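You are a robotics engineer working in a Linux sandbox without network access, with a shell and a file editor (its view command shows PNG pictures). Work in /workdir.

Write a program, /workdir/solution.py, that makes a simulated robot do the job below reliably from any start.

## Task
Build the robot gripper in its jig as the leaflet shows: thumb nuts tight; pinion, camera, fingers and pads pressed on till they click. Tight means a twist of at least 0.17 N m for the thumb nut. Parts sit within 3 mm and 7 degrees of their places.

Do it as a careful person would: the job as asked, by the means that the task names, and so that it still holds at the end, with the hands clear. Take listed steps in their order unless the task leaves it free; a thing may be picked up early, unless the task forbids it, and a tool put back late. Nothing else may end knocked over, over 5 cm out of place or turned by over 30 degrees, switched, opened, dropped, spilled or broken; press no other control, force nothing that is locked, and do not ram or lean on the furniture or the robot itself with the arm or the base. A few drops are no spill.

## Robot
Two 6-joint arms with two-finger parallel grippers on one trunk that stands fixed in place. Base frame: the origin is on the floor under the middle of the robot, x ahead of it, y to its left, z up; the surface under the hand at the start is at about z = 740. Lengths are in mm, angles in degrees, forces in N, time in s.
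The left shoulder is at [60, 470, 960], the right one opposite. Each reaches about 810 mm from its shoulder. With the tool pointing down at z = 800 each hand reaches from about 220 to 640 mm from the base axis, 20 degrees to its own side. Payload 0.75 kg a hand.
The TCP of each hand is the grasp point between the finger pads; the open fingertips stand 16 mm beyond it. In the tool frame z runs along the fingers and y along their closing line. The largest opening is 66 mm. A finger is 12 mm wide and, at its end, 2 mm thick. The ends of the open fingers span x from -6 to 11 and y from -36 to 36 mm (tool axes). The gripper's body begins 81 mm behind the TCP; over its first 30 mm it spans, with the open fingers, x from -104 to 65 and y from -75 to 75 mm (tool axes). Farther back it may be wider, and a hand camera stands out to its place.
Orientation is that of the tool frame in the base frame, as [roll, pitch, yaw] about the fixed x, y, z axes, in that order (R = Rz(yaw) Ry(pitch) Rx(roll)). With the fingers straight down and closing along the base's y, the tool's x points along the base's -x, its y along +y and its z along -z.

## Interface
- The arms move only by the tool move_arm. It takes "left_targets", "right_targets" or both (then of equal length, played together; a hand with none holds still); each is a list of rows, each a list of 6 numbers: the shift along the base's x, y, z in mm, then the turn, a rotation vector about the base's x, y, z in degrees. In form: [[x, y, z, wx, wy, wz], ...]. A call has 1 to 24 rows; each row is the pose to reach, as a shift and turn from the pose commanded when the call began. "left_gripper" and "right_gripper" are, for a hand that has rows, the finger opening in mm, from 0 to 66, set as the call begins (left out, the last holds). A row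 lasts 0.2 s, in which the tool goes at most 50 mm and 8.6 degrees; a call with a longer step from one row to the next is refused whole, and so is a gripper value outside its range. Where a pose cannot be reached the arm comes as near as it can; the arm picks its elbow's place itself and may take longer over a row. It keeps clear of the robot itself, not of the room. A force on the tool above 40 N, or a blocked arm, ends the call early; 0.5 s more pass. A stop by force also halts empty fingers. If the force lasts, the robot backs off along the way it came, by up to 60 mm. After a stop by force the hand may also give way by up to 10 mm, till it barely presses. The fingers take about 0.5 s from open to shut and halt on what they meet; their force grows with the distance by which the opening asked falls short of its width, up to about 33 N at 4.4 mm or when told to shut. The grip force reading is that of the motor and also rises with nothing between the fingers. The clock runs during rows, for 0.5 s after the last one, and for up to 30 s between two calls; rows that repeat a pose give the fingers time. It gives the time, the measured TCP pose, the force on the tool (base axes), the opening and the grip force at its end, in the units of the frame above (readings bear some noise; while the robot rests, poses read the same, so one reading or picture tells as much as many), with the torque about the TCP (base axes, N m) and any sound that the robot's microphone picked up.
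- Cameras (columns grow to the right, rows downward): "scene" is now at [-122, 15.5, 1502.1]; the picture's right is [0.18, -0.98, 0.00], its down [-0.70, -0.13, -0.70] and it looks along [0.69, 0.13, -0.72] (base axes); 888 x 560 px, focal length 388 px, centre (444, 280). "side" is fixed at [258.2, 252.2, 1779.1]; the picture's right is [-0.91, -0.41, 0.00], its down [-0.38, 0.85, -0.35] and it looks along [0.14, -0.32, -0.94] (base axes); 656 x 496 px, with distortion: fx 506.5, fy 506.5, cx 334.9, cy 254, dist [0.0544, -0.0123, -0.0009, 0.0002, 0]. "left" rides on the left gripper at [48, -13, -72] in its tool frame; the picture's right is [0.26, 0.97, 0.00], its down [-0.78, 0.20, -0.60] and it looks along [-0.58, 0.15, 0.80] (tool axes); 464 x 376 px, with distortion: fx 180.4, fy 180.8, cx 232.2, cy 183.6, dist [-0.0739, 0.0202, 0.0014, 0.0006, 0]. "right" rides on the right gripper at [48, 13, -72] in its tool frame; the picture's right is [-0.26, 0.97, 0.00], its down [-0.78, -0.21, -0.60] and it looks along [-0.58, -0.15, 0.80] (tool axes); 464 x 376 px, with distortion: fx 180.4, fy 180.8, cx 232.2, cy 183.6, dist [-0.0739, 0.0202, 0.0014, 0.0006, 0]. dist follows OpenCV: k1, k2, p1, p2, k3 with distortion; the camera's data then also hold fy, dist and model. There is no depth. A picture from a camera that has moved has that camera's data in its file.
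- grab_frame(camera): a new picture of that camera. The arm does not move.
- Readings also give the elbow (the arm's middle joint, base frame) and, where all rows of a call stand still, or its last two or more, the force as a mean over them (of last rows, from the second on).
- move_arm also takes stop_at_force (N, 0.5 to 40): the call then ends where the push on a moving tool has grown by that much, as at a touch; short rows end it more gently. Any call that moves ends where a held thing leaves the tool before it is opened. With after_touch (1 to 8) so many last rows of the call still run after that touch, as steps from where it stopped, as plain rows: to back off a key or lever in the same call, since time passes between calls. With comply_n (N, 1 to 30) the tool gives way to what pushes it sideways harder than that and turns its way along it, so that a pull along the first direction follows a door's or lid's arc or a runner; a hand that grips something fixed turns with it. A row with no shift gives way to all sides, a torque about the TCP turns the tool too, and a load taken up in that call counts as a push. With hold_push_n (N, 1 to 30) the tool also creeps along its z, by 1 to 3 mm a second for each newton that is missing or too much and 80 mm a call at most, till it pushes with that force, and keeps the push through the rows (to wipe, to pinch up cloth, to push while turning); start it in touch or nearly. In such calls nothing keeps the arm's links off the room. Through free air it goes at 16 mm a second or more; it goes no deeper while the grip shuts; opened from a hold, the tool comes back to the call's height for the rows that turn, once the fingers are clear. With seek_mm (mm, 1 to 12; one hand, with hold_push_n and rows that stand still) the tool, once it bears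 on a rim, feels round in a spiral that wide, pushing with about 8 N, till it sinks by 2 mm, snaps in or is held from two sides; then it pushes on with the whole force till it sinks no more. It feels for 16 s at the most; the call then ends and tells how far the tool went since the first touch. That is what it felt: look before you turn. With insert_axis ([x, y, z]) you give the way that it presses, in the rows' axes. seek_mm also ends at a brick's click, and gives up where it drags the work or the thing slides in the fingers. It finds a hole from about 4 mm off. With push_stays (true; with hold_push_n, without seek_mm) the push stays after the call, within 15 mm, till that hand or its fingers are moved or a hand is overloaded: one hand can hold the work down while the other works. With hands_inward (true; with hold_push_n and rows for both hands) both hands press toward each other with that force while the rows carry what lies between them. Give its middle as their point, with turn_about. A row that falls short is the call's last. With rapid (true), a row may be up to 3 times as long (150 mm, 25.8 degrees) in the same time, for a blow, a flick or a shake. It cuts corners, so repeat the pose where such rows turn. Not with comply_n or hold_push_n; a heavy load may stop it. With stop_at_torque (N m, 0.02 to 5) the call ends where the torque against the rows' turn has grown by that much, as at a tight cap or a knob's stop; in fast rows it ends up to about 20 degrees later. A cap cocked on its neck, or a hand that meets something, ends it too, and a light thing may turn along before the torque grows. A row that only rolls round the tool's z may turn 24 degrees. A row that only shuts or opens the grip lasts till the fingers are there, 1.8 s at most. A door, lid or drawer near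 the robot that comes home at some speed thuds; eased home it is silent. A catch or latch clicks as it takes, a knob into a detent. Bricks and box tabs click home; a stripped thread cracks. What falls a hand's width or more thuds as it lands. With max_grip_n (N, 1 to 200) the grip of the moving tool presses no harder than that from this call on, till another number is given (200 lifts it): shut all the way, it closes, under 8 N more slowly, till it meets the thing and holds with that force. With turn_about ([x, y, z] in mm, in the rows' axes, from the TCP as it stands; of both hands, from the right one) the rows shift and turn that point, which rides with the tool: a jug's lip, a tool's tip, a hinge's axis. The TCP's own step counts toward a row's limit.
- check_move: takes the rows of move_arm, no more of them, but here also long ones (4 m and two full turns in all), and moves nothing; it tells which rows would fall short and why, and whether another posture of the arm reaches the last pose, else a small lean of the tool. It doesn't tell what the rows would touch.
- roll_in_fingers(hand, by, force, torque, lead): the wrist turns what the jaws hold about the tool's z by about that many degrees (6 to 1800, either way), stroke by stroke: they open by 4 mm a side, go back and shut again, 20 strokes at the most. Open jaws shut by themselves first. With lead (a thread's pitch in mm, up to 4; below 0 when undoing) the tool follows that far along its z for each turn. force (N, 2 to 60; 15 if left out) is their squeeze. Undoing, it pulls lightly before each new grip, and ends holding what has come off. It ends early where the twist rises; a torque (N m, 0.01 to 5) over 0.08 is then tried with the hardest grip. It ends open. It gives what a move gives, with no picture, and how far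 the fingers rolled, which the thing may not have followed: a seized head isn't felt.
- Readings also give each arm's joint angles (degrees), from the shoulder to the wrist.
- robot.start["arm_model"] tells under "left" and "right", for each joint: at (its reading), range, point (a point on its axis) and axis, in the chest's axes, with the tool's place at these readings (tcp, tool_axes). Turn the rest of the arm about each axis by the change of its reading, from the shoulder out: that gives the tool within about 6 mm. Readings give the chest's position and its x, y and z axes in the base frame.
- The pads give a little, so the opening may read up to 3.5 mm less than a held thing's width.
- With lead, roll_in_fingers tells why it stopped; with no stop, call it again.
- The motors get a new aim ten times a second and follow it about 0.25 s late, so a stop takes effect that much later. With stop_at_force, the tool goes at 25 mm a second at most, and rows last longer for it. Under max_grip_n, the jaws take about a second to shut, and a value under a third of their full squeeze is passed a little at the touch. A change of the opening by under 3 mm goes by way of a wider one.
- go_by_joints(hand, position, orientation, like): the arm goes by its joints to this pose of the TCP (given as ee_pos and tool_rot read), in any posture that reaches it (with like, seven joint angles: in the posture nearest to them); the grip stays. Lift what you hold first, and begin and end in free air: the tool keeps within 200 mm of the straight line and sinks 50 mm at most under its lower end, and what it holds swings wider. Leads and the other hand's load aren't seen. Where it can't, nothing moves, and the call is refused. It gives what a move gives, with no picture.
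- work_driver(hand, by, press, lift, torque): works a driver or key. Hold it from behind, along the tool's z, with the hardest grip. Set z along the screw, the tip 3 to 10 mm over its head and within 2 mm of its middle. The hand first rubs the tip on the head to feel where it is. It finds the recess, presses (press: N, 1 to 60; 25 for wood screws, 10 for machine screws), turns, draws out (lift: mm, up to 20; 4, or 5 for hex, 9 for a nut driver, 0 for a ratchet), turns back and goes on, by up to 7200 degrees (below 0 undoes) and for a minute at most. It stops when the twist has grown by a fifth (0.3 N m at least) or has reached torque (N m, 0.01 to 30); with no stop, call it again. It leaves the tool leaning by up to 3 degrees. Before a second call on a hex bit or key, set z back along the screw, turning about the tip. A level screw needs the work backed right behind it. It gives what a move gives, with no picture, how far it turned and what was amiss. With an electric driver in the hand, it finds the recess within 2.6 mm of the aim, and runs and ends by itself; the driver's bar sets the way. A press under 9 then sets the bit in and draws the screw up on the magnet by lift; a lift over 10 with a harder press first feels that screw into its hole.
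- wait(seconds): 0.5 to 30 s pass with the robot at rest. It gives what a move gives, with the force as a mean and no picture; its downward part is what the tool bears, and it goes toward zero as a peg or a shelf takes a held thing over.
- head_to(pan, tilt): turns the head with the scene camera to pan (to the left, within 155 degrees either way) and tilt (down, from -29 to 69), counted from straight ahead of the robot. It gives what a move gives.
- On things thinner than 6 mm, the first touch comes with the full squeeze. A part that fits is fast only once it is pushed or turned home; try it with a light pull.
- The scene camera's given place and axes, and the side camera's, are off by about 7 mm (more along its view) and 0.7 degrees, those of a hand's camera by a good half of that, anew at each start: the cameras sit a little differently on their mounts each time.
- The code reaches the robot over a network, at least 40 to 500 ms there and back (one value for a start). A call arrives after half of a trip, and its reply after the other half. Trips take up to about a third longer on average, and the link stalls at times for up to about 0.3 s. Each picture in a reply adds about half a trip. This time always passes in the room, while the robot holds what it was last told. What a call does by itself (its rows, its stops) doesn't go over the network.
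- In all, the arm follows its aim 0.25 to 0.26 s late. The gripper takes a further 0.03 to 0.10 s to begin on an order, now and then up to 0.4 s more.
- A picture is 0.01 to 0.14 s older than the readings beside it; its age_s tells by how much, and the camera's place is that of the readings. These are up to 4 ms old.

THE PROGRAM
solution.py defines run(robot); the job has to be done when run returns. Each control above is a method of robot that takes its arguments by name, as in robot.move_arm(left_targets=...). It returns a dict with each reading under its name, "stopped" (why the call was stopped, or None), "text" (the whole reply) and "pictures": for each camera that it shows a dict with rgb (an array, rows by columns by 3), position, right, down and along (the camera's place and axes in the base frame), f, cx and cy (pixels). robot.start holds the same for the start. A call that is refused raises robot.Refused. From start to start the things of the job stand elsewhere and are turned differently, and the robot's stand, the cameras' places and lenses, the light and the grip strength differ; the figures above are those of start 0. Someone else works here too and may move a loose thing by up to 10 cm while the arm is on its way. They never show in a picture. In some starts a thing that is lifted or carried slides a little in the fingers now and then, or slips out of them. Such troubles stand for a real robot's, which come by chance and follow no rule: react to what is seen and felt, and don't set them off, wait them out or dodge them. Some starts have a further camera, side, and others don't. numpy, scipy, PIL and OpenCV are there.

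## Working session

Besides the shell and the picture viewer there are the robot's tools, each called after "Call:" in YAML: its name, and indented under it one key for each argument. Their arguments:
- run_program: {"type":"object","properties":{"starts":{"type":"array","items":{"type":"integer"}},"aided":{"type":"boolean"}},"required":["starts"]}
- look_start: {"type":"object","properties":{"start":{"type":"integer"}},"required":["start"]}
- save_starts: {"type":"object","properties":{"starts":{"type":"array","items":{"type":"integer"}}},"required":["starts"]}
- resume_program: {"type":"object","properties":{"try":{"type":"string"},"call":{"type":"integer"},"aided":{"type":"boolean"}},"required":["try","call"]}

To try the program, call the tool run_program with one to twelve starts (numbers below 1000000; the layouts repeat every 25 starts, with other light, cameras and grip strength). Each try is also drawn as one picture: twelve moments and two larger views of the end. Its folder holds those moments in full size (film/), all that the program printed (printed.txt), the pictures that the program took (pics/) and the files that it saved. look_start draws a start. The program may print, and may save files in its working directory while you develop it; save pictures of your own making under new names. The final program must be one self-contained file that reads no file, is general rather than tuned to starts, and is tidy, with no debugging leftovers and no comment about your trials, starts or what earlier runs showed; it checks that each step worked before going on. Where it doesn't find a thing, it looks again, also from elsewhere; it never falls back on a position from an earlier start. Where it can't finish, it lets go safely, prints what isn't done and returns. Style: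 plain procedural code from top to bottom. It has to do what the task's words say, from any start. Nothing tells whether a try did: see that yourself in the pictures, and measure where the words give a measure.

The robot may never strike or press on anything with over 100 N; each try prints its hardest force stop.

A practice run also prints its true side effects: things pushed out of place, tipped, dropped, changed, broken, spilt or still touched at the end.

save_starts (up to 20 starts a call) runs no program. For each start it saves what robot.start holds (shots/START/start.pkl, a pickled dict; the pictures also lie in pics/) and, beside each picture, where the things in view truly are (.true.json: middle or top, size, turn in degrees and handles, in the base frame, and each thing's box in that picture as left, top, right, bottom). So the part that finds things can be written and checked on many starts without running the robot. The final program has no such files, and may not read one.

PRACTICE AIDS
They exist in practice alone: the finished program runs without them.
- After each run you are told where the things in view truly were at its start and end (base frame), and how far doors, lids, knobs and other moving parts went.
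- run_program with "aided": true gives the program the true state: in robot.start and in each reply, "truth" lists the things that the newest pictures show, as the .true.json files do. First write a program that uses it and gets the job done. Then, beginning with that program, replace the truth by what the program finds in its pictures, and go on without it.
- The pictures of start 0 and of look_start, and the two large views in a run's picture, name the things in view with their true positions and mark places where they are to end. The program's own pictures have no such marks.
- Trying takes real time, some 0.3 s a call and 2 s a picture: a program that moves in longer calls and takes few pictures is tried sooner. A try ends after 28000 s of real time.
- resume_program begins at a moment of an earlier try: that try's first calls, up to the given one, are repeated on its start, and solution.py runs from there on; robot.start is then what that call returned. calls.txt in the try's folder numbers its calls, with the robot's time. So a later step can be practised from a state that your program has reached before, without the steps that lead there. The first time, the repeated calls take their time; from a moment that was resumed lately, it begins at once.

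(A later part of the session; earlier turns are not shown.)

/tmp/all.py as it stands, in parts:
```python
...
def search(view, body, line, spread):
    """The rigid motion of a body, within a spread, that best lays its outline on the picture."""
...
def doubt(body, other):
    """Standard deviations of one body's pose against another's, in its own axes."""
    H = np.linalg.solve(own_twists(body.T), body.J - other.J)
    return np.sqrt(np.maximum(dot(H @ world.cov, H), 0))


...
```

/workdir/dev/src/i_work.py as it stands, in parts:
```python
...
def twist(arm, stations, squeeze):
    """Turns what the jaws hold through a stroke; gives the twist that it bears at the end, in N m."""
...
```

```bash
cd /workdir; f(){ sed -E 's/np.float64\((.{4})[0-9]*\)/\1/g; s/\[\((6|59)[^)]*\), /[/; s/\.0([,)])/\1/g; s/(twist.*\] [-0-9.]+) \[.*/\1/; s/  +/ /g'; }; grep -v "   obs" runs/028_start0/log.txt | awk '/\[2796\]/,/CHECKPOINT 15/' | f | cut -c1-170 | awk '!/twist/ || ++n%3==0 || $3>14'
```

```text
[2796] SURVEY
[2864] PART thumb nut 0.79 [548.24 141.31 751.63] -90 90 [(548, 125, 752, 0)]
[2864] hop left 24 lean 120 False [-26. 55. 64. -37. 51. 80.] [-34. 53. 67. -30. 74. 124.]
[2887] lowered 10 [ 0.47 -0.01 -1.09 0.07 0.09 0.27]
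[2891] in hand [ 0.03 0.49 0.82 -0.17 -0.12 -0.16] 22.1
[2902] left at [-1.03 0.93 0.01 -0. 0. 0.11]
[2902] hop left 24 lean 56 True [ -58. 45. 86. 40. 55. -117.] [-53. 51. 69. 69. 36. 82.]
[2922] lowered 3 [-0.8 0.87 -0.03 0.55 0.28 -0.07]
[2926] in hand [ 0.31 0.04 0.12 -0.37 -0.61 -0.36] 22.1
[2942] SLID 0.73 0.92
[2947] over 2 [-1.32 0.38 0.78 -0.3 -0.07 -0.23] doubt [0.46 0.31 0.36]
[2949] land [-0.95 -0.59 -4.71 -0.05 -0.24 -0.48]
[2950] nut at [-0.87 -0.51 6.31 -0.07 -0.27 -0.48]
[2952] nut at [-0.07 0.31 6.05 0.02 -0.59 -0.56]
[2952] nut seen [-0.6 0.76 5.9 -0.11 -0.53 -0.49] [(555, 7, 833, 154)]
[2961] nut started [ -0.06 -0.91 6.28 -0.58 -0.58 -24.7 ]
[2976] nut [np.float64(0), 0.80] [-0.13 -0.08 6.76 -0.02 -0.05 0. ] [(555, 7, 833, 131)]
[2982] lowered 4 [ 0.68 -0.21 -0.16 -0.08 0.42 0.06]
[2996] nut 0 [0.87, 0.85] [-0.37 0.02 5.9 0.01 -0.08 -0. ] [(555, 8, 833, 51)]
[3004] twist 10 16 op 23.2 8.8 lag [-0.18 -0.1 -0.05 -0.22 0.06 0.16] 0.079
[3041] nut 3 [0.89, 0.85] [-0.57 0.04 5.51 -0.01 -0.13 -0. ] [(554, 8, 833, 173)]
[3048] twist 10 16 op 23.5 9.0 lag [-0.19 -0.06 0.01 -0.4 -0.24 0.29] -0.026
[3085] nut 6 [0.89, 0.90] [-0.77 0.07 4.89 -0.02 -0.14 -0. ] [(554, 8, 832, -60)]
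[3092] twist 10 16 op 23.5 8.9 lag [-0.13 -0.58 0.8 -0.64 -0.69 0.64] -0.015
[3128] nut 9 [0.86, 0.82] [-0.92 0.1 4.21 -0.05 -0.14 -0. ] [(555, 8, 831, 61)]
[3136] twist 10 16 op 23.5 8.0 lag [-0.06 -0.4 0.49 -0.52 -0.37 0.59] -0.106
[3173] nut 12 [0.89, 0.88] [-1.04 0.1 3.72 -0.03 -0.13 -0. ] [(554, 8, 831, -178)]
[3181] twist 10 16 op 23.0 9.2 lag [-0.04 -0.17 0.13 -0.2 -0.17 0.2 ] -0.079
[3217] nut 15 [0.86, 0.87] [-1.14 0.1 3.03 -0.06 -0.12 -0. ] [(555, 7, 830, -49)]
[3225] twist 10 16 op 23.0 9.4 lag [ 0.01 -0.18 0.08 -0.12 -0.17 0.32] -0.103
[3261] nut 18 [0.88, 0.90] [-1.24 0.09 2.34 -0.11 -0.1 -0. ] [(555, 8, 829, 72)]
[3269] twist 10 16 op 23.0 8.5 lag [ 0.09 0.07 -0.41 -0.21 0.36 0.21] 0.09
[3305] nut 21 [0.86, 0.93] [-1.33 0.12 1.8 -0.12 -0.17 -0. ] [(554, 8, 829, -164)]
[3313] twist 10 16 op 23.0 8.2 lag [-0.02 -0.35 0.48 -0.61 -0.27 0.6 ] -0.147
[3349] nut 24 [0.86, 0.91] [-1.42 0.15 1.09 -0.12 -0.19 -0. ] [(555, 8, 828, -41)]
[3357] twist 10 16 op 23.2 8.3 lag [ 0.01 -0.11 -0.09 -0.17 0.22 0.21] -0.086
[3393] nut 27 [0.89, 0.91] [-1.5 0.15 0.76 -0.12 -0.19 -0. ] [(555, 8, 827, 143)]
[3401] twist 10 16 op 23.0 8.7 lag [ 0.08 -0.07 -0.13 0.03 0.26 -0.08] 0.079
[3437] nut 30 [0.83, 0.89] [-1.52 0.2 0.53 -0.11 -0.28 0. ] [(555, 8, 827, 141)]
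[3446] twist 10 16 op 23.0 10.0 lag [ 0.14 -0.14 0.04 -0.46 0.06 0.35] 0.002
[3483] nut 33 [0.85, 0.91] [-1.54 0.22 0.44 -0.14 -0.33 0. ] [(555, 8, 827, 140)]
[3491] twist 10 16 op 23.0 7.7 lag [ 0.12 -0.44 0.67 -0.21 -0.43 0. ] -0.065
[3527] nut 36 [0.84, 0.90] [-1.55 0.27 0.5 -0.17 -0.4 0. ] [(556, 8, 827, 138)]
[3535] twist 14 16 op 23.0 11.8 lag [ 0.16 -0.26 0.25 -0.07 -0.11 -0.11] 0.138
[3549] twist 18 16 op 23.0 16.8 lag [ 0.09 -0.16 -0.09 -0.17 0.09 -0.17] 0.163
[3563] twist 22 16 op 23.2 21.2 lag [ 0.08 -0.11 -0.1 0.01 0.11 -0.73] 0.167
[3570] nut 39 [0.85, 0.91] [-1.56 0.3 0.4 -0.17 -0.4 0. ] [(555, 8, 827, 127)]
[3577] twist 26 16 op 23.0 24.5 lag [ 0.23 -0.18 0.27 -0.37 -0.09 -0.51] 0.07
[3591] twist 26 16 op 23.0 24.1 lag [ 0.14 -0.4 0.65 -0.41 -0.46 -0.55] 0.122
[3605] twist 26 16 op 23.0 24.4 lag [ 0.07 0.14 -0.51 0.12 0.4 -1.22] 0.142
[3612] nut 42 [0.83, 0.88] [-1.57 0.34 0.51 -0.2 -0.43 0. ] [(556, 8, 827, 124)]
[3619] twist 30 16 op 22.7 33.1 lag [ 0.04 0. -0.14 0.02 -0.16 -1.69] 0.246
[3633] twist 34 16 op 22.4 32.9 lag [ 0.1 -0.31 0.44 -0.27 -0.27 -1.42] 0.237
[3637] CHECKPOINT 14 call 1783
[3655] PART thumb nut 0.81 [ 689.87 -176.93 740. ] -2 0 [(556, 7, 827, 119)]
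[3655] hop right 24 lean 36 True [ 28. 64. 46. -20. 39. 32.] [ 27. 39. 81. 36. 36. -59.]
[3670] lowered 3 [ 0.86 0.55 -0.24 0.06 -0. -0.08]
[3674] in hand [-0.39 -0.26 0.32 0.09 -0.21 -0.03] 22.7
[3692] over 3 [-2.13 0.88 0.75 -0.44 -0.15 0.12] doubt [0.34 0.31 0.33]
[3698] over 2 [-1.51 -0.7 1.5 0.12 0.12 0.08] doubt [0.33 0.3 0.31]
[3700] land [ 0.61 -0.74 0.99 0.58 -0.29 -0.33]
[3702] land [ 2.96 0.57 0.76 1.03 -0.78 -0.39]
[3704] land [ 5.49 2.32 0.24 1.44 -1.38 -0.32]
[3705] nut at [ 4.34 3.44 8.1 1.25 -1.14 -0.34]
[3707] nut at [ 4.3 3.38 8.02 1.42 -1.08 -0.74]
[3707] SLID 0.43 0.81
[3707] nut seen [ -0.36 0.07 8.85 -13.05 7.73 -0.85] [(557, -134, 835, -36), (556, 7, 827, 119)]
[3723] nut started [ -3.69 1.94 5.69 -2.26 17.31 -103.68]
[3738] nut [0.63, 0.83] [ 0.1 -0.08 6.17 -0.04 -0.07 0. ] [(554, -137, 833, -149), (556, 7, 827, 119)]
[3744] lowered 4 [ 0.06 0.06 -0.81 0.19 0.39 -0.42]
[3755] twist 10 30 op 23.0 8.7 lag [ 0.1 0.17 0.12 0.3 0.3 -0.32] 0.02
[3766] nut 0 [0.75, 0.82] [-0.08 -0.26 6.2 -0.12 0.1 0. ] [(554, -137, 833, 63), (556, 7, 827, 119)]
[3822] twist 10 30 op 23.0 8.2 lag [ 0.11 -0.7 0.97 -0.05 -0.49 -0.16] 0.038
[3833] nut 3 [0.71, 0.88] [-0.03 -0.39 5.12 -0.12 0.21 -0. ] [(555, -137, 832, -25), (555, 7, 827, 119)]
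[3888] twist 10 30 op 22.7 9.2 lag [ 0.08 -0.48 0.48 0.16 -0.23 -0.55] 0.047
[3899] nut 6 [0.74, 0.87] [-0.06 -0.55 4.03 -0.07 0.31 -0. ] [(555, -137, 830, -115), (555, 7, 827, 119)]
[3955] twist 10 30 op 23.0 7.8 lag [ 0.15 -0.55 0.68 0.19 -0.26 -0.36] 0.074
[3966] nut 9 [0.79, 0.83] [-0.04 -0.67 3.01 -0. 0.39 -0. ] [(555, -137, 829, 155), (555, 7, 827, 119)]
[4021] twist 10 30 op 23.0 8.0 lag [ 0.22 -0.83 1.25 0.23 -0.71 -0.44] 0.084
[4033] nut 12 [0.74, 0.80] [ 0.05 -0.74 1.74 0.07 0.4 -0. ] [(555, -137, 828, 66), (556, 7, 827, 119)]
[4087] twist 10 30 op 23.2 8.7 lag [-0.01 -0.33 0.18 -0.24 0.18 -0.49] 0.015
[4098] nut 15 [0.77, 0.77] [ 0.03 -0.83 1.59 0.13 0.3 -0. ] [(554, -137, 827, -61), (555, 7, 827, 119)]
[4154] twist 10 30 op 23.2 9.4 lag [ 0.08 -0.4 0.59 -0.14 -0.28 -0.53] 0.083
[4165] nut 18 [0.75, 0.76] [ 0. -0.91 1.61 0.17 0.25 -0. ] [(554, -137, 827, -64), (556, 7, 827, 119)]
[4221] twist 10 30 op 23.2 10.1 lag [ 0.22 -0.57 0.78 -0.25 -0.26 -0.59] 0.157
[4232] nut 21 [0.80, 0.81] [ 0.05 -0.97 1.62 0.18 0.21 -0. ] [(554, -137, 827, -66), (556, 7, 827, 119)]
[4265] twist 18 30 op 23.2 16.7 lag [ 0.26 -0.7 1.03 0.11 -0.42 -0.87] 0.151
[4287] twist 22 30 op 23.2 19.4 lag [ 0.09 -0.58 0.79 0.01 -0.45 -1.06] 0.202
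[4298] nut 24 [0.83, 0.81] [ 0.05 -1.03 1.55 0.09 0.12 -0. ] [(554, -137, 827, -71), (556, 7, 827, 119)]
[4308] twist 26 30 op 22.7 23.2 lag [ 0.02 -0.75 1.11 -0.18 -0.76 -1.5 ] 0.268
[4329] twist 30 30 op 22.4 32.7 lag [ 0.21 -0.52 0.8 -0.2 -0.39 -2.14] 0.381
[4334] CHECKPOINT 15 call 2040
```

```bash
cd /workdir
cat > dev/land.py <<'E'
import sys,re,glob,numpy as np,collections
num=lambda l:[float(x) for x in re.findall(r'-?\d+\.?\d*',l[l.index('[',3):])]
D=collections.defaultdict(list);skip=collections.Counter()
for d in sorted(glob.glob(f'/workdir/runs/{sys.argv[1]}*')):
    cur=None
    for l in open(d+'/log.txt'):
        if '] PART' in l:kind=re.search(r'PART ([a-z ]+) ',l).group(1).split()[-1]
        if ' hop ' in l:hand=l.split()[2][0]
        if '  over' in l:
            cur=dict(s=d.split('start')[-1]+hand,over=num(l)[:6],land=[],t=l.split()[0]);D[kind].append(cur)
        if '  land' in l:cur['land'].append(num(l)[:3])
for k,L in D.items():
    T=[c for c in L if c['land']];ok=[c for c in T if c['land'][-1][2]<-3]
    print(k,'draws',len(L),'landings',len(T),'ok',len(ok),'sweeps',collections.Counter(len(c['land']) for c in ok).most_common())
    print('   ok  ',*[f"{c['s']}({c['over'][0]:.1f},{c['over'][1]:.1f})" for c in ok])
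    print('   miss',*[f"{c['s']}({c['over'][0]:.1f},{c['over'][1]:.1f}>{c['land'][0][0]:.1f},{c['land'][0][1]:.1f},z{c['land'][0][2]:.1f})" for c in T if c not in ok][:14])
E
python dev/land.py 028
```

```text
battery draws 13 landings 7 ok 7 sweeps [(1, 5), (2, 2)]
   ok   0r(-1.6,0.3) 13l(-0.2,0.3) 18l(-0.8,0.1) 4r(-0.9,-0.6) 5l(-1.6,0.6) 7l(-1.3,0.3) 9r(-1.6,-0.6)
   miss
controller draws 12 landings 7 ok 7 sweeps [(1, 5), (2, 2)]
   ok   0r(-1.4,1.1) 13r(-1.0,1.0) 18l(-0.4,-1.0) 4r(-0.6,0.3) 5l(-1.0,-0.5) 7l(-1.4,-0.3) 9r(-1.3,0.8)
   miss
servo draws 16 landings 8 ok 7 sweeps [(1, 6), (2, 1)]
   ok   0r(-1.2,-0.1) 13l(-1.1,-0.7) 18l(-0.4,-0.9) 4r(-0.3,-0.1) 5l(-0.8,-0.2) 7l(-1.8,0.4) 9r(-1.2,0.4)
   miss 9r(0.1,0.4>2.1,-0.1,z0.2)
deck draws 11 landings 7 ok 7 sweeps [(1, 6), (2, 1)]
   ok   0r(-0.7,-0.7) 13l(-1.3,0.1) 18l(-0.9,0.0) 4r(-0.8,0.0) 5l(-1.3,-0.1) 7l(-1.5,-0.1) 9r(-1.5,-0.9)
   miss
pinion draws 10 landings 6 ok 6 sweeps [(1, 5), (2, 1)]
   ok   0l(-1.8,0.2) 13l(-0.6,-0.4) 18l(-0.5,0.6) 5l(-1.4,0.4) 7l(-0.7,-1.3) 9r(-1.0,-0.1)
   miss
rack draws 18 landings 12 ok 12 sweeps [(1, 10), (2, 2)]
   ok   0r(-1.8,-0.1) 0r(-0.3,-0.0) 13l(-1.2,-1.0) 13r(-0.7,0.2) 18l(-1.5,0.6) 18r(-0.6,0.9) 5l(-0.2,-1.1) 5l(-1.5,-0.1) 7l(-1.6,0.1) 7r(-1.2,-0.5) 9r(-0.7,0.3) 9r(0.1,0.4)
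   miss
spacer draws 23 landings 17 ok 12 sweeps [(1, 9), (2, 3)]
   ok   0r(-1.4,-0.0) 0r(-1.4,1.0) 13l(-0.6,-0.4) 13r(-0.6,0.7) 18l(-0.8,0.1) 18r(-0.1,0.2) 5l(-1.2,-0.6) 5r(-1.0,1.2) 7l(-1.3,-0.1) 7r(-1.8,-0.5) 9r(-1.6,-0.1) 9r(-0.8,0.1)
   miss 0r(-1.2,1.1>0.1,-0.5,z-0.4) 9r(-0.6,-0.1>1.7,-0.2,z-0.0) 9r(0.1,0.2>1.5,-0.1,z0.6) 9r(-0.7,0.4>1.5,0.3,z0.7) 9r(-0.4,0.7>1.0,0.2,z0.7)
roller draws 29 landings 20 ok 10 sweeps [(1, 6), (2, 4)]
   ok   0r(-1.0,-0.5) 0r(-1.1,0.5) 18l(-1.1,-0.1) 18r(-1.3,-0.2) 5l(0.1,-0.1) 5r(-0.8,-0.7) 7l(-1.5,-0.1) 7r(-1.3,-0.9) 9r(-0.9,-0.7) 9r(-1.1,-0.5)
   miss 0r(-1.9,-0.4>0.4,-0.5,z-0.4) 0r(-0.6,0.2>1.1,-0.5,z-0.6) 18l(-1.5,0.4>-0.8,1.6,z1.3) 18l(-1.4,0.3>-0.8,1.3,z1.0) 5l(-1.2,0.5>-0.9,0.9,z0.0) 5l(-1.2,-0.2>0.2,1.9,z0.5) 5l(-1.2,0.0>-0.2,0.4,z0.1) 5r(-1.2,0.6>-0.0,0.4,z0.4) 9r(-0.5,0.2>1.3,-0.3,z0.4) 9r(-0.6,-0.1>1.7,-0.1,z0.5)
cover draws 21 landings 12 ok 4 sweeps [(1, 2), (3, 1), (2, 1)]
   ok   0r(-1.6,-0.2) 18l(-1.5,-0.1) 5l(-1.4,-0.5) 7l(-1.3,-0.4)
   miss 0r(-0.2,-0.1>2.9,0.3,z2.7) 0r(-0.4,-1.4>0.5,0.3,z1.8) 0r(-0.2,-0.4>1.9,0.7,z1.7) 0r(-0.9,-1.2>0.3,-0.3,z1.6) 0r(-0.7,-0.6>1.6,-0.3,z1.9) 0r(-0.7,-0.8>0.6,0.8,z1.6) 0r(-1.4,-0.9>-0.3,0.6,z1.7) 0r(0.5,-0.1>0.5,0.3,z1.6)
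camera draws 5 landings 3 ok 3 sweeps [(2, 2), (1, 1)]
   ok   0r(-0.7,-0.2) 18r(-1.1,0.7) 7r(-1.4,-0.4)
   miss
nut draws 9 landings 6 ok 4 sweeps [(1, 3), (3, 1)]
   ok   0l(-1.3,0.4) 18l(-1.9,0.1) 18r(-0.1,-0.2) 18r(-1.1,-0.1)
   miss 0r(-1.4,-1.2>0.9,-0.7,z-0.0) 0r(-1.5,-0.7>0.6,-0.7,z1.0)
finger draws 51 landings 21 ok 2 sweeps [(1, 2)]
   ok   7l(-0.4,0.1) 7r(-1.3,0.1)
   miss 0r(-1.5,-1.0>-0.3,-0.3,z0.4) 0r(-0.7,-1.1>0.4,-0.6,z0.3) 0r(-1.7,-0.8>0.1,0.1,z0.3) 0r(-0.9,-0.4>0.3,0.4,z0.2) 0r(-0.6,-0.9>0.2,-0.3,z0.8) 0r(-1.6,-0.6>-0.2,-0.4,z0.8) 0r(-1.5,-1.2>-0.8,-0.8,z0.0) 0r(-1.4,-0.8>0.3,-0.1,z-0.5) 0r(-1.2,-0.8>0.3,0.1,z-0.4) 0r(-1.8,-0.6>0.5,-0.1,z-0.5) 0r(-1.6,-0.5>0.5,-0.1,z-0.6) 0r(-0.9,-1.4>0.1,-0.8,z-0.6) 0r(-0.8,-1.1>-0.2,-0.5,z-0.6) 0r(-0.9,-0.5>0.5,0.2,z-0.5)
pad draws 3 landings 2 ok 2 sweeps [(2, 1), (1, 1)]
   ok   7l(-0.5,-0.1) 7r(0.2,0.2)
   miss
```

```bash
cd /workdir; grep -h SEATED runs/028*/log.txt | python -c "
import sys,re,collections,numpy as np
np.set_printoptions(precision=1,suppress=True,linewidth=200)
D=collections.defaultdict(list)
for l in sys.stdin:
    k=re.search(r'SEATED ([a-z ]+) ',l).group(1);D[k].append([float(x) for x in re.findall(r'-?\d+\.?\d*',l[l.index('SEATED'):])][:14])
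for k,v in D.items():
    v=np.array(v);print(k,'fit',(v[:,0]*100).astype(int),'free',(v[:,7]*100).astype(int),'z',v[:,10],'x',v[:,1] if 'rack' in k else '')
"; grep -E "SEATED.*(rack|finger|pad)|slide" runs/028_start{7,0}/log.txt | sed -E 's/free.*\] \[/[/; s/runs.028_//;s/  +/ /g'
```

```text
battery fit [95 99 97 94 99 94 95] free [95 99 97 94 99 94 95] z [-0.2 -0.  -0.  -0.2 -0.1 -0.1 -0. ] x 
controller fit [89 79 83 89 90 85 90] free [89 79 83 89 92 86 91] z [-0.3 -0.7 -0.2 -0.2 -0.2 -0.1 -0.2] x 
servo fit [62 66 71 67 73 66 73] free [74 69 66 67 74 65 72] z [0.3 0.6 2.6 2.1 0.7 2.4 0.2] x 
deck fit [79 83 83 63 86 78 84] free [79 83 84 78 86 78 84] z [-0.  -0.1  0.4  4.3  0.1  0.3  0.2] x 
pinion fit [69 56 64 78 71 86] free [75 60 67 81 78 84] z [ 0.8 -0.5  0.7  0.4 -0.   0.3] x 
blue rack fit [71 81 76 80 79 79] free [79 81 80 84 79 86] z [ 0.8  0.2 -0.   0.   0.1  0.2] x [ 1.4  0.6 -0.6 -0.1 -0.2  1.6]
orange rack fit [83 47 92 86 84 87] free [84 54 93 89 84 86] z [0.5 4.3 0.5 0.3 0.4 0.1] x [-1.   0.2  0.3  0.4 -1.4 -1.2]
spacer fit [89 87 88 92 84 89 85 88 85 87 88 87] free [89 88 90 92 85 89 86 88 86 86 88 87] z [-0.5 -0.3  0.5 -0.4 -0.2  0.8 -0.6  0.1  0.4  0.5  0.6  0.5] x 
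roller fit [90 83 61 81 78 90 81 91 92 92] free [90 86 70 81 78 90 82 91 93 92] z [-0.2  0.3  0.5  0.5  0.4  0.5  0.7  0.4  0.   0.6] x 
cover fit [83 86 38 83] free [83 86 75 83] z [1.7 0.5 9.1 0.5] x 
palm camera fit [85 90 88] free [86 91 88] z [0.2 0.6 0.2] x 
blue finger fit [85] free [84] z [0.7] x 
orange finger fit [84] free [84] z [-0.4] x 
blue pad fit [86] free [86] z [0.2] x 
orange pad fit [49] free [79] z [1.] x 
start7/log.txt:[643] slide 1.7
start7/log.txt:[645] slide 1.84
start7/log.txt:[651] SEATED blue rack 0.79 [-0.24 0.66 0.01 0.06 -0.19 0.4 ] [(548.0, 45.0, 813.0, 90.0)]
start7/log.txt:[729] SEATED orange rack 0.84 [-1.41 -0.47 0.19 -0.14 0.07 -0.18] [(559.0, 27.0, 813.0, -90.0)]
start7/log.txt:[1360] slide 1.11
start7/log.txt:[1362] slide 1.46
start7/log.txt:[1363] slide 1.28
start7/log.txt:[1364] slide 1.17
start7/log.txt:[1371] SEATED blue finger 0.85 [ 0.03 0.04 0.41 -0.02 -0.13 0.25] []
start7/log.txt:[1441] SEATED orange finger 0.84 [-0.27 0.35 -0.34 -0.06 -0.12 0.52] [(556.0, 0.0, 847.0, -89.0)]
start7/log.txt:[1572] SEATED blue pad 0.86 [-0.23 -0.2 0.07 0.08 -0.19 -0.12] []
start7/log.txt:[1644] slide 1.52
start7/log.txt:[1650] SEATED orange pad 0.49 [-0.49 0.26 -0.47 -0.07 -0.09 -0.23] []
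start0/log.txt:[716] slide -1.85
start0/log.txt:[718] slide -2.22
start0/log.txt:[719] slide -1.8
start0/log.txt:[720] slide -1.15
start0/log.txt:[721] slide 1.14
start0/log.txt:[722] slide 1.25
start0/log.txt:[723] slide 1.95
start0/log.txt:[729] SEATED blue rack 0.71 [ 1.4 -1.56 0.35 0.1 0.52 -2.06] [(551.0, -53.0, 816.0, 87.0)]
start0/log.txt:[808] SEATED orange rack 0.83 [-0.99 0.86 0.16 -0.02 0.09 0.29] [(562.0, -74.0, 813.0, -90.0)]
```

```bash
cd /workdir; cat > dev/lg <<'E'
#!/bin/bash
# lg RUN t0 t1 [obs]
awk -v a=$2 -v b=$3 -F'[][]' '$2+0>=a && $2+0<=b' /workdir/runs/$1/log.txt | grep -v "${4:+@@@}   obs" | sed -E 's/np.float64\((.{4})[0-9]*\)/\1/g; s/\.0([,)])/\1/g; s/(twist.*\] [-0-9.]+) \[.*/\1/; s/ doubt.*//; s/  +/ /g; s/([0-9]\.[0-9])[0-9]([] ].*\])/\1\2/g' | cut -c1-190
E
chmod +x dev/lg; dev/lg 028_start4 585 616; echo; dev/lg 028_start5 1320 1480; echo; dev/lg 028_start9 1320 1358; echo; dev/lg 028_start18 1550 1700;dev/lg 028_start18 2440 2700
```

```text
[595] over 1 [-3.7 0.0 1.61 -0.09 0.35 0.1 ]
[602] over 2 [-0.8 0.0 1.81 0.17 0.24 0.06]
[603] land [-1.0 0.18 -5.22 0.1 0.76 -0.18]
[606] before 0.5 [ 1.7 0.2 4.88 0.37 -0.26 -0.11] 0.0 [-1.5, -0.6, 7.0]
[608] before 2 [ 2.5 0.57 4.8 1.21 -0.29 -0.17] 0.0 [-6.1, -5.7, 9.7]
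[609] before 4 [ 2.7 0.77 4.65 1.72 -0.16 -0.21] 0.0 [-6.9, -6.2, 14.3]
[615] SEATED deck 0.6 [-0.73 0.35 2.15 -1.8 -0.25 -0.11] free 0.78 [-0.59 -0.64 4.29 -6.05 -0.19 -0.23] [(556, -64, 799, -90)]
[615] TROUBLE the deck is not in its seat

[1330] PART cover 0.6 [650.89 341.68 740. ] 89 0 [(658, 312, 748, -92)]
[1330] hop left 6 lean 12 False [-15. 58. 53. 4. 55. -15.] [-20. 33. 103. -13. 33. 51.]
[1352] lowered 9 [ 1.4 -0.11 -0.94 -0.12 -0.34 0.21]
[1354] opening 0.0 6
[1356] TROUBLE the cover was not gripped
[1370] PART cover 0.7 [651.24 324.71 740. ] 89 0 [(658, 312, 748, -92)]
[1370] hop left 6 lean 16 False [-14. 56. 58. -3. 48. 15.] [ -30. 42. 85. 16. 59. -132.]
[1391] lowered 6 [ 0.4 -0.28 -0.5 0. -0.18 0.2 ]
[1395] SLID 0.73 0.86
[1395] in hand [-0.1 0.37 1.48 0.11 0.44 3.07] 4.8
[1404] SLID 0.36 0.76
[1412] left at [-0.5 0.2 -0.01 -0.03 -0. 0.92]
[1412] hop left 58 lean 32 True [-14. 55. 66. -19. 81. -36.] [ -34. 59. 43. -29. 59. -114.]
[1439] lowered 11 [-0.9 0.25 -1.33 0.15 0.13 0.15]
[1443] in hand [ 1.0 0.6 1.27 -0.26 -0.06 -0.04] 57.2
[1461] over 2 [-1.3 -0.46 2.91 -0.16 0.15 0.03]
[1462] land [ 1.4 -0.2 -0.46 -0.77 -0.19 -0. ]
[1464] land [ 2.1 -1.08 -2.01 -1.01 -0.39 -0.15]
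[1466] land [ 3.2 -1.01 -3.33 -1.34 -1. -0.8 ]
[1468] before 0.5 [ 6.3 0.11 7.24 -2.02 -1.93 -1.16] 0.0 [4.4, -1.2, 15.3]
[1470] before 2 [ 6.5 0.18 7.45 -2.58 -1.96 -1.56] 0.0 [-1.8, 3.6, 11.4]
[1472] before 4 [ 7.4 0.3 7.15 -3.41 -2.21 -2.01] 0.0 [5.1, -1, 16.1]
[1479] SEATED cover 0.3 [ 0. 0. -0. 0. 0. -0.] free 0.75 [ 0.28 3.08 9.14 -7.16 6.49 -2.99] [(560, 33, 826, 87)]
[1479] TROUBLE the cover is not in its seat

[1338] PART cover 0.8 [643.4 232.74 740. ] 82 0 [(645, 237, 748, -97)]
[1338] hop left 6 lean 20 False [-24. 57. 56. 8. 48. -25.] [-52. 41. 89. 22. 35. -57.]
[1353] lowered 5 [ 0.1 0.08 -1.24 0.03 0.06 0.21]
[1357] TROUBLE the cover slipped out
[1357] SOUND stopped in row 1 (left hand): the held thing left the tool; the commanded pose is now the measured one
[1358] SHORT [-23.9 55.5 55.43 8.3 49.75 -24.34] [-23.9 51.17 53.9 8.06 52.65 -23.71] [-23.9 55.48 55.33 8.18 49.82 -24.33]
[1358] Traceback (most recent call last):
[1358] cpu 71

[1552] SEATED palm camera 0.9 [-0.0 -0.18 0.49 0.2 0.07 0. ] free 0.91 [-0.16 -0.04 0.64 1.31 0.5 0. ] [(555, 35, 826, -64)]
[1552] CHECKPOINT 13 call 785
[1572] PART thumb nut 0.8 [ 565.1 -224.04 740. ] -1 0 [(594, -150, 751, -56), (565, -224, 751, -85)]
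[1572] hop right 24 lean 4 False [ 24. 55. 57. 4. 67. 101.] [ 53. 57. 54. -3. 67. -138.]
[1593] lowered 3 [ 1.0 0.06 -0.79 0.14 -0.46 0.16]
[1597] in hand [ 0.0 -0.61 0.73 0.31 0.71 -0.04] 22.9
[1619] left at [-0.2 -1.24 -0.02 -0.02 -0.02 0.32]
[1619] hop left 24 lean 16 True [-55. 54. 61. 5. 49. -7.] [-40. 52. 50. 12. 64. -34.]
[1654] lowered 10 [ 1.1 -1.63 -0.95 -0.46 -0.25 -0.15]
[1658] in hand [-0.9 1.38 0.81 0.2 0.19 0.33] 22.9
[1677] over 2 [-1.8 0.13 0.94 0.1 0.18 0.1 ]
[1679] land [-0.6 -0.05 -3.22 -0.01 -0.02 -0.02]
[1680] nut at [-0.8 0.32 6.38 -0.05 -0. 0.09]
[1682] nut at [-0.5 0.55 6.39 -0.12 -0.13 0.12]
[1682] nut seen [-0.6 0.56 6.08 -0.18 -0.09 -0.02] [(594, -150, 751, -56), (555, 107, 833, -134)]
[1695] twist 14 10 op 23.2 14.2 lag [ 0.0 -0.6 0.93 -0. -0.86 0.18] -0.039
[1695] nut started [ 1.0 1.03 6.4 0.09 -0.89 -79.8 ]
[2445] twist 22 28 op 22.9 21.3 lag [ 0.2 0.08 -0.24 -0.28 -0.01 -0.59] 0.142
[2466] twist 26 28 op 22.9 25.0 lag [ 0.1 -0.49 0.81 -0.45 -0.91 -0.51] 0.219
[2478] nut 33 [0.95, 0.9] [-0.92 1.07 1.23 0.17 0.31 -0. ] [(594, -150, 751, -56), (556, 108, 827, -166)]
[2489] twist 30 28 op 22.9 32.7 lag [ 0.3 -0.2 0.3 -0.41 -0.42 -0.92] 0.293
[2510] twist 34 28 op 22.9 32.1 lag [ 0.1 0.06 -0.3 -0.48 0. -1.12] 0.267
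[2515] CHECKPOINT 14 call 1124
[2531] PART thumb nut 0.6 [ 595.28 -150.77 740. ] 1 0 [(594, -150, 751, -56), (556, 107, 827, -170)]
[2531] hop right 24 lean 28 True [ 36. 54. 64. -24. 42. 49.] [ 36. 55. 46. 19. 57. -43.]
[2542] lowered 3 [ 1.0 1.11 -0.21 -0.09 -0.21 0.09]
[2546] in hand [-0.6 0.18 -0.06 0.4 0.14 -0.25] 22.9
[2567] over 2 [ 0.1 1.62 2.35 -0.52 -0.04 0.4 ]
[2575] over 3 [-0.0 -0.21 2. 0.28 -0.26 0.42]
[2577] land [ 2.0 1.2 1.47 0.95 -0.51 0.08]
[2579] land [ 3.9 1.81 0.54 1.44 -1.04 0.47]
[2582] land [ 3.8 0.44 -4.25 1.55 -0.99 0.28]
[2583] nut at [ 4.3 0.62 6.85 1.6 -0.95 0.27]
[2585] nut at [ 4.6 0.83 6.76 1.7 -1. 0.23]
[2585] SLID 0.31 0.85
[2585] nut seen [ -0.3 -1.3 8.59 -13.89 5.34 0.53] [(556, -34, 834, 20), (556, 107, 827, -170)]
[2598] twist 14 9 op 22.9 14.7 lag [ 0.1 -0. -0.29 0.08 0.08 -0.26] -0.016
[2598] nut started [ 0.9 1.48 7.88 -8.29 13.68 -70.68]
[2612] nut [0.82, 0.3] [ 0. -0. 12.28 -0. -0. 0. ] [(561, -36, 834, -57), (556, 107, 827, -169)]
[2629] lowered 9 [ 1.2 0.22 -0.83 0.06 -0.33 -0.15]
[2640] twist 10 20 op 0.0 0.1 lag [ 0.0 -0.33 0.03 0.15 -0. -0.12] -0.065
[2648] nut 0 [0.74, 0.3] [ 0. -0. 12.28 -0. -0. 0. ] [(563, -148, 752, 79), (555, 107, 827, -170)]
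[2659] twist 10 20 op 0.0 5.0 lag [ 0.1 -0.11 -0.21 -0.33 0.04 0.37] 0.012
[2679] twist 10 20 op 0.0 4.4 lag [ 0.1 -0.4 0.37 -0.35 -0.24 0.45] -0.033
[2698] twist 10 20 op 0.0 6.4 lag [ 0.0 -0.5 0.37 0.13 -0.32 -0.03] -0.062
```

```bash
cd /workdir; wc dev/src/*; cat dev/harness.py dev/exp_build.py dev/exp_resume.py dev/ed.py
```

```text
  207  1062  8103 dev/src/a_geom.py
  138   913  6645 dev/src/b_shapes.py
  173  1147  8805 dev/src/c_vision.py
  193  1016  7609 dev/src/d_world.py
  208  1082  8787 dev/src/e_arms.py
   80   536  3980 dev/src/f_look.py
  182  1218  9284 dev/src/g_find.py
  257  1951 13782 dev/src/h_plan.py
  411  2072 17690 dev/src/i_work.py
   70   374  3253 dev/src/j_main.py
 1919 11371 87938 total
"""development wrapper: logs calls, saves pictures with the state of the filter"""
import sys,time,traceback
sys.path.insert(0,'/workdir/dev')
import lib
from lib import *
cv2.setNumThreads(1)
LF=open('log.txt','w');PF=open('pics.pks','wb');OF=open('obs.pks','wb');MOVES=[];NP=[0]
def log(*a): print(f"[{world.reply['time_s']:.0f}]",*a,file=LF,flush=True)
lib.log=log
_snap,_drive,_observe=lib.snap,lib.drive,lib.observe
TAG=['']
def scene_state(): return [(b.kind,b.T.copy(),b.parent.opening if b.kind=='hand' else None) for b in solid_bodies()]
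def snap(arm):
    v=_snap(arm)
    pickle.dump(dict(jpg=cv2.imencode('.jpg',v.rgb[...,::-1],[cv2.IMWRITE_JPEG_QUALITY,98,cv2.IMWRITE_JPEG_SAMPLING_FACTOR,cv2.IMWRITE_JPEG_SAMPLING_FACTOR_444])[1],f=v.f,c=v.c,dist=v.dist,T=v.T,tool=arm.tool.T,op=arm.opening,cam=arm.hand,tag=TAG[0],n=NP[0],t=world.reply['time_s'],bodies=scene_state()),PF);PF.flush()
    v.n=NP[0];NP[0]+=1;return v
def drive(arm,aims,*a,**k):
    q0,a0=arm.q,arm.aim;r=_drive(arm,aims,*a,**k);MOVES.append(dict(h=arm.hand,q0=q0,a0=a0,aim=arm.aim,q=arm.q,tag=TAG[0],t=world.reply['time_s'],pose=read_pose(arm.hand),args=(a,k),reply={x:y for x,y in world.reply.items() if x not in('pictures','truth')}))
    if not r:log('SHORT',q0,aims[-1],arm.q)
    return r
def observe(view,body,*a,**k):
    T=inverse(view.camera.T)@body.T;f=_observe(view,body,*a,**k)
    if f is not None and k.get('keep',True):
        pickle.dump((getattr(view,'n',-1),body.kind,inverse(view.camera.T)@body.T,f),OF);OF.flush()
        B=view.camera.T@T;log('   obs',getattr(view,'n','-'),getattr(view.camera.parent.parent,'hand','s')[0],body.kind,round(f,2),offset(B,body.T))
    return f
lib.snap,lib.drive,lib.observe=snap,drive,observe
def guarded(f):
    def run(robot):
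        try:f(robot)
        except Exception:print(traceback.format_exc()[-600:]);log(traceback.format_exc())
        finally:pickle.dump(MOVES,open('moves.pkl','wb'));log('cpu',round(time.process_time()))
    return run
class Counted:
    def __init__(s,robot,n=0):s.r=robot;s.n=n;s.start=robot.start;s.Refused=robot.Refused
    def __getattr__(s,k):
        def f(**a):
            s.n+=1;r=getattr(s.r,k)(**a)
            if k!='grab_frame':
                for l in r['text'].split('\n'):
                    if any(w in l.lower() for w in('sound','heard','click','thud','crack','micro','slip','left the','reach','stopped')):log('SOUND',l[:300])
            if 'truth' in r:world.truth=r['truth']
            return r
        return f
def checkpoint(name):
    d={k:v for k,v in vars(world).items() if k!='robot'};d['reply']={k:v for k,v in d['reply'].items() if k!='pictures'}
    sh={b:b.shape for b in world.bodies}
    for b in sh:b.shape=None
    pickle.dump((world.robot.n,d),open(f'cp_{name}.pkl','wb'));log('CHECKPOINT',name,'call',world.robot.n)
    for b in sh:b.shape=sh[b]
def restore(robot,path):
    n,d=pickle.load(open(glob.glob('/workdir/runs/'+path)[0],'rb'));vars(world).update(d);world.robot=Counted(robot,n)
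    for b in world.bodies:b.shape=shape_of(b.kind) if b.kind in MODELS else None
    for p,(kind,base,place,mouth,drop,fixing) in zip(world.parts,STEPS):
        if not p.built:vars(p.seat).update(local=standing(*place),mouth=mouth,drop=drop,fixing=fixing)
    for a in world.arms:a.aim_lost=True
    take_reply(dict(d['reply'],text=''))
def said(name):
    return [(*t['centre'],t.get('yaw')) for t in getattr(world,'truth',[]) if name in t['name'] and not (name=='cover' and 'spacer' in t['name'])]
lib.said=said
import sys
sys.path.insert(0,'/workdir/dev')
from harness import *
START=int(os.getcwd().split('start')[-1])
@guarded
def run(robot):
    get_ready(Counted(robot))
    log([(p.kind,round(float(p.score),2)) if p.known else p.kind+' MISSING' for p in world.parts])
    for k,part in enumerate(world.parts):
        if part.kind=='thumb nut' and START%2:continue
        checkpoint(k);TAG[0]=part.kind
        build_in(part)
    checkpoint(19);free_hands()
import sys
sys.path.insert(0,'/workdir/dev')
from harness import *
CP,UPTO='026*/cp_4.pkl',7
@guarded
def run(robot):
    restore(robot,CP)
    for k,part in enumerate(world.parts[:UPTO]):
        if part.built:continue
        TAG[0]=part.kind
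        build_in(part)
        checkpoint(k+1)
import glob,re
def path(k):return glob.glob(f'/workdir/dev/src/{k}*.py')[0]
def rep(a,b,n=1):
    F=[f for f in sorted(glob.glob('/workdir/dev/src/*.py')) if a in open(f).read()];c=sum(open(f).read().count(a) for f in F)
    if not c or (n and c!=n):print('REP FAILED',c,repr(a[:90]));return
    for f in F:s=open(f).read();open(f,'w').write(s.replace(a,b))
def fn(text,name=None):
    """replace (or delete, with text='') the top-level function of that name"""
    name=name or re.search(r'def (\w+)',text).group(1)
    for f in glob.glob('/workdir/dev/src/*.py'):
        s=open(f).read();m=re.search(r'^(@[^\n]*\n)?def '+name+r'\(.*?(?=^\S|\Z)',s,re.S|re.M)
        if m:open(f,'w').write(s[:m.start()]+(text.strip('\n')+'\n\n\n' if text else '')+s[m.end():]);return
    print('FN FAILED',name)
```

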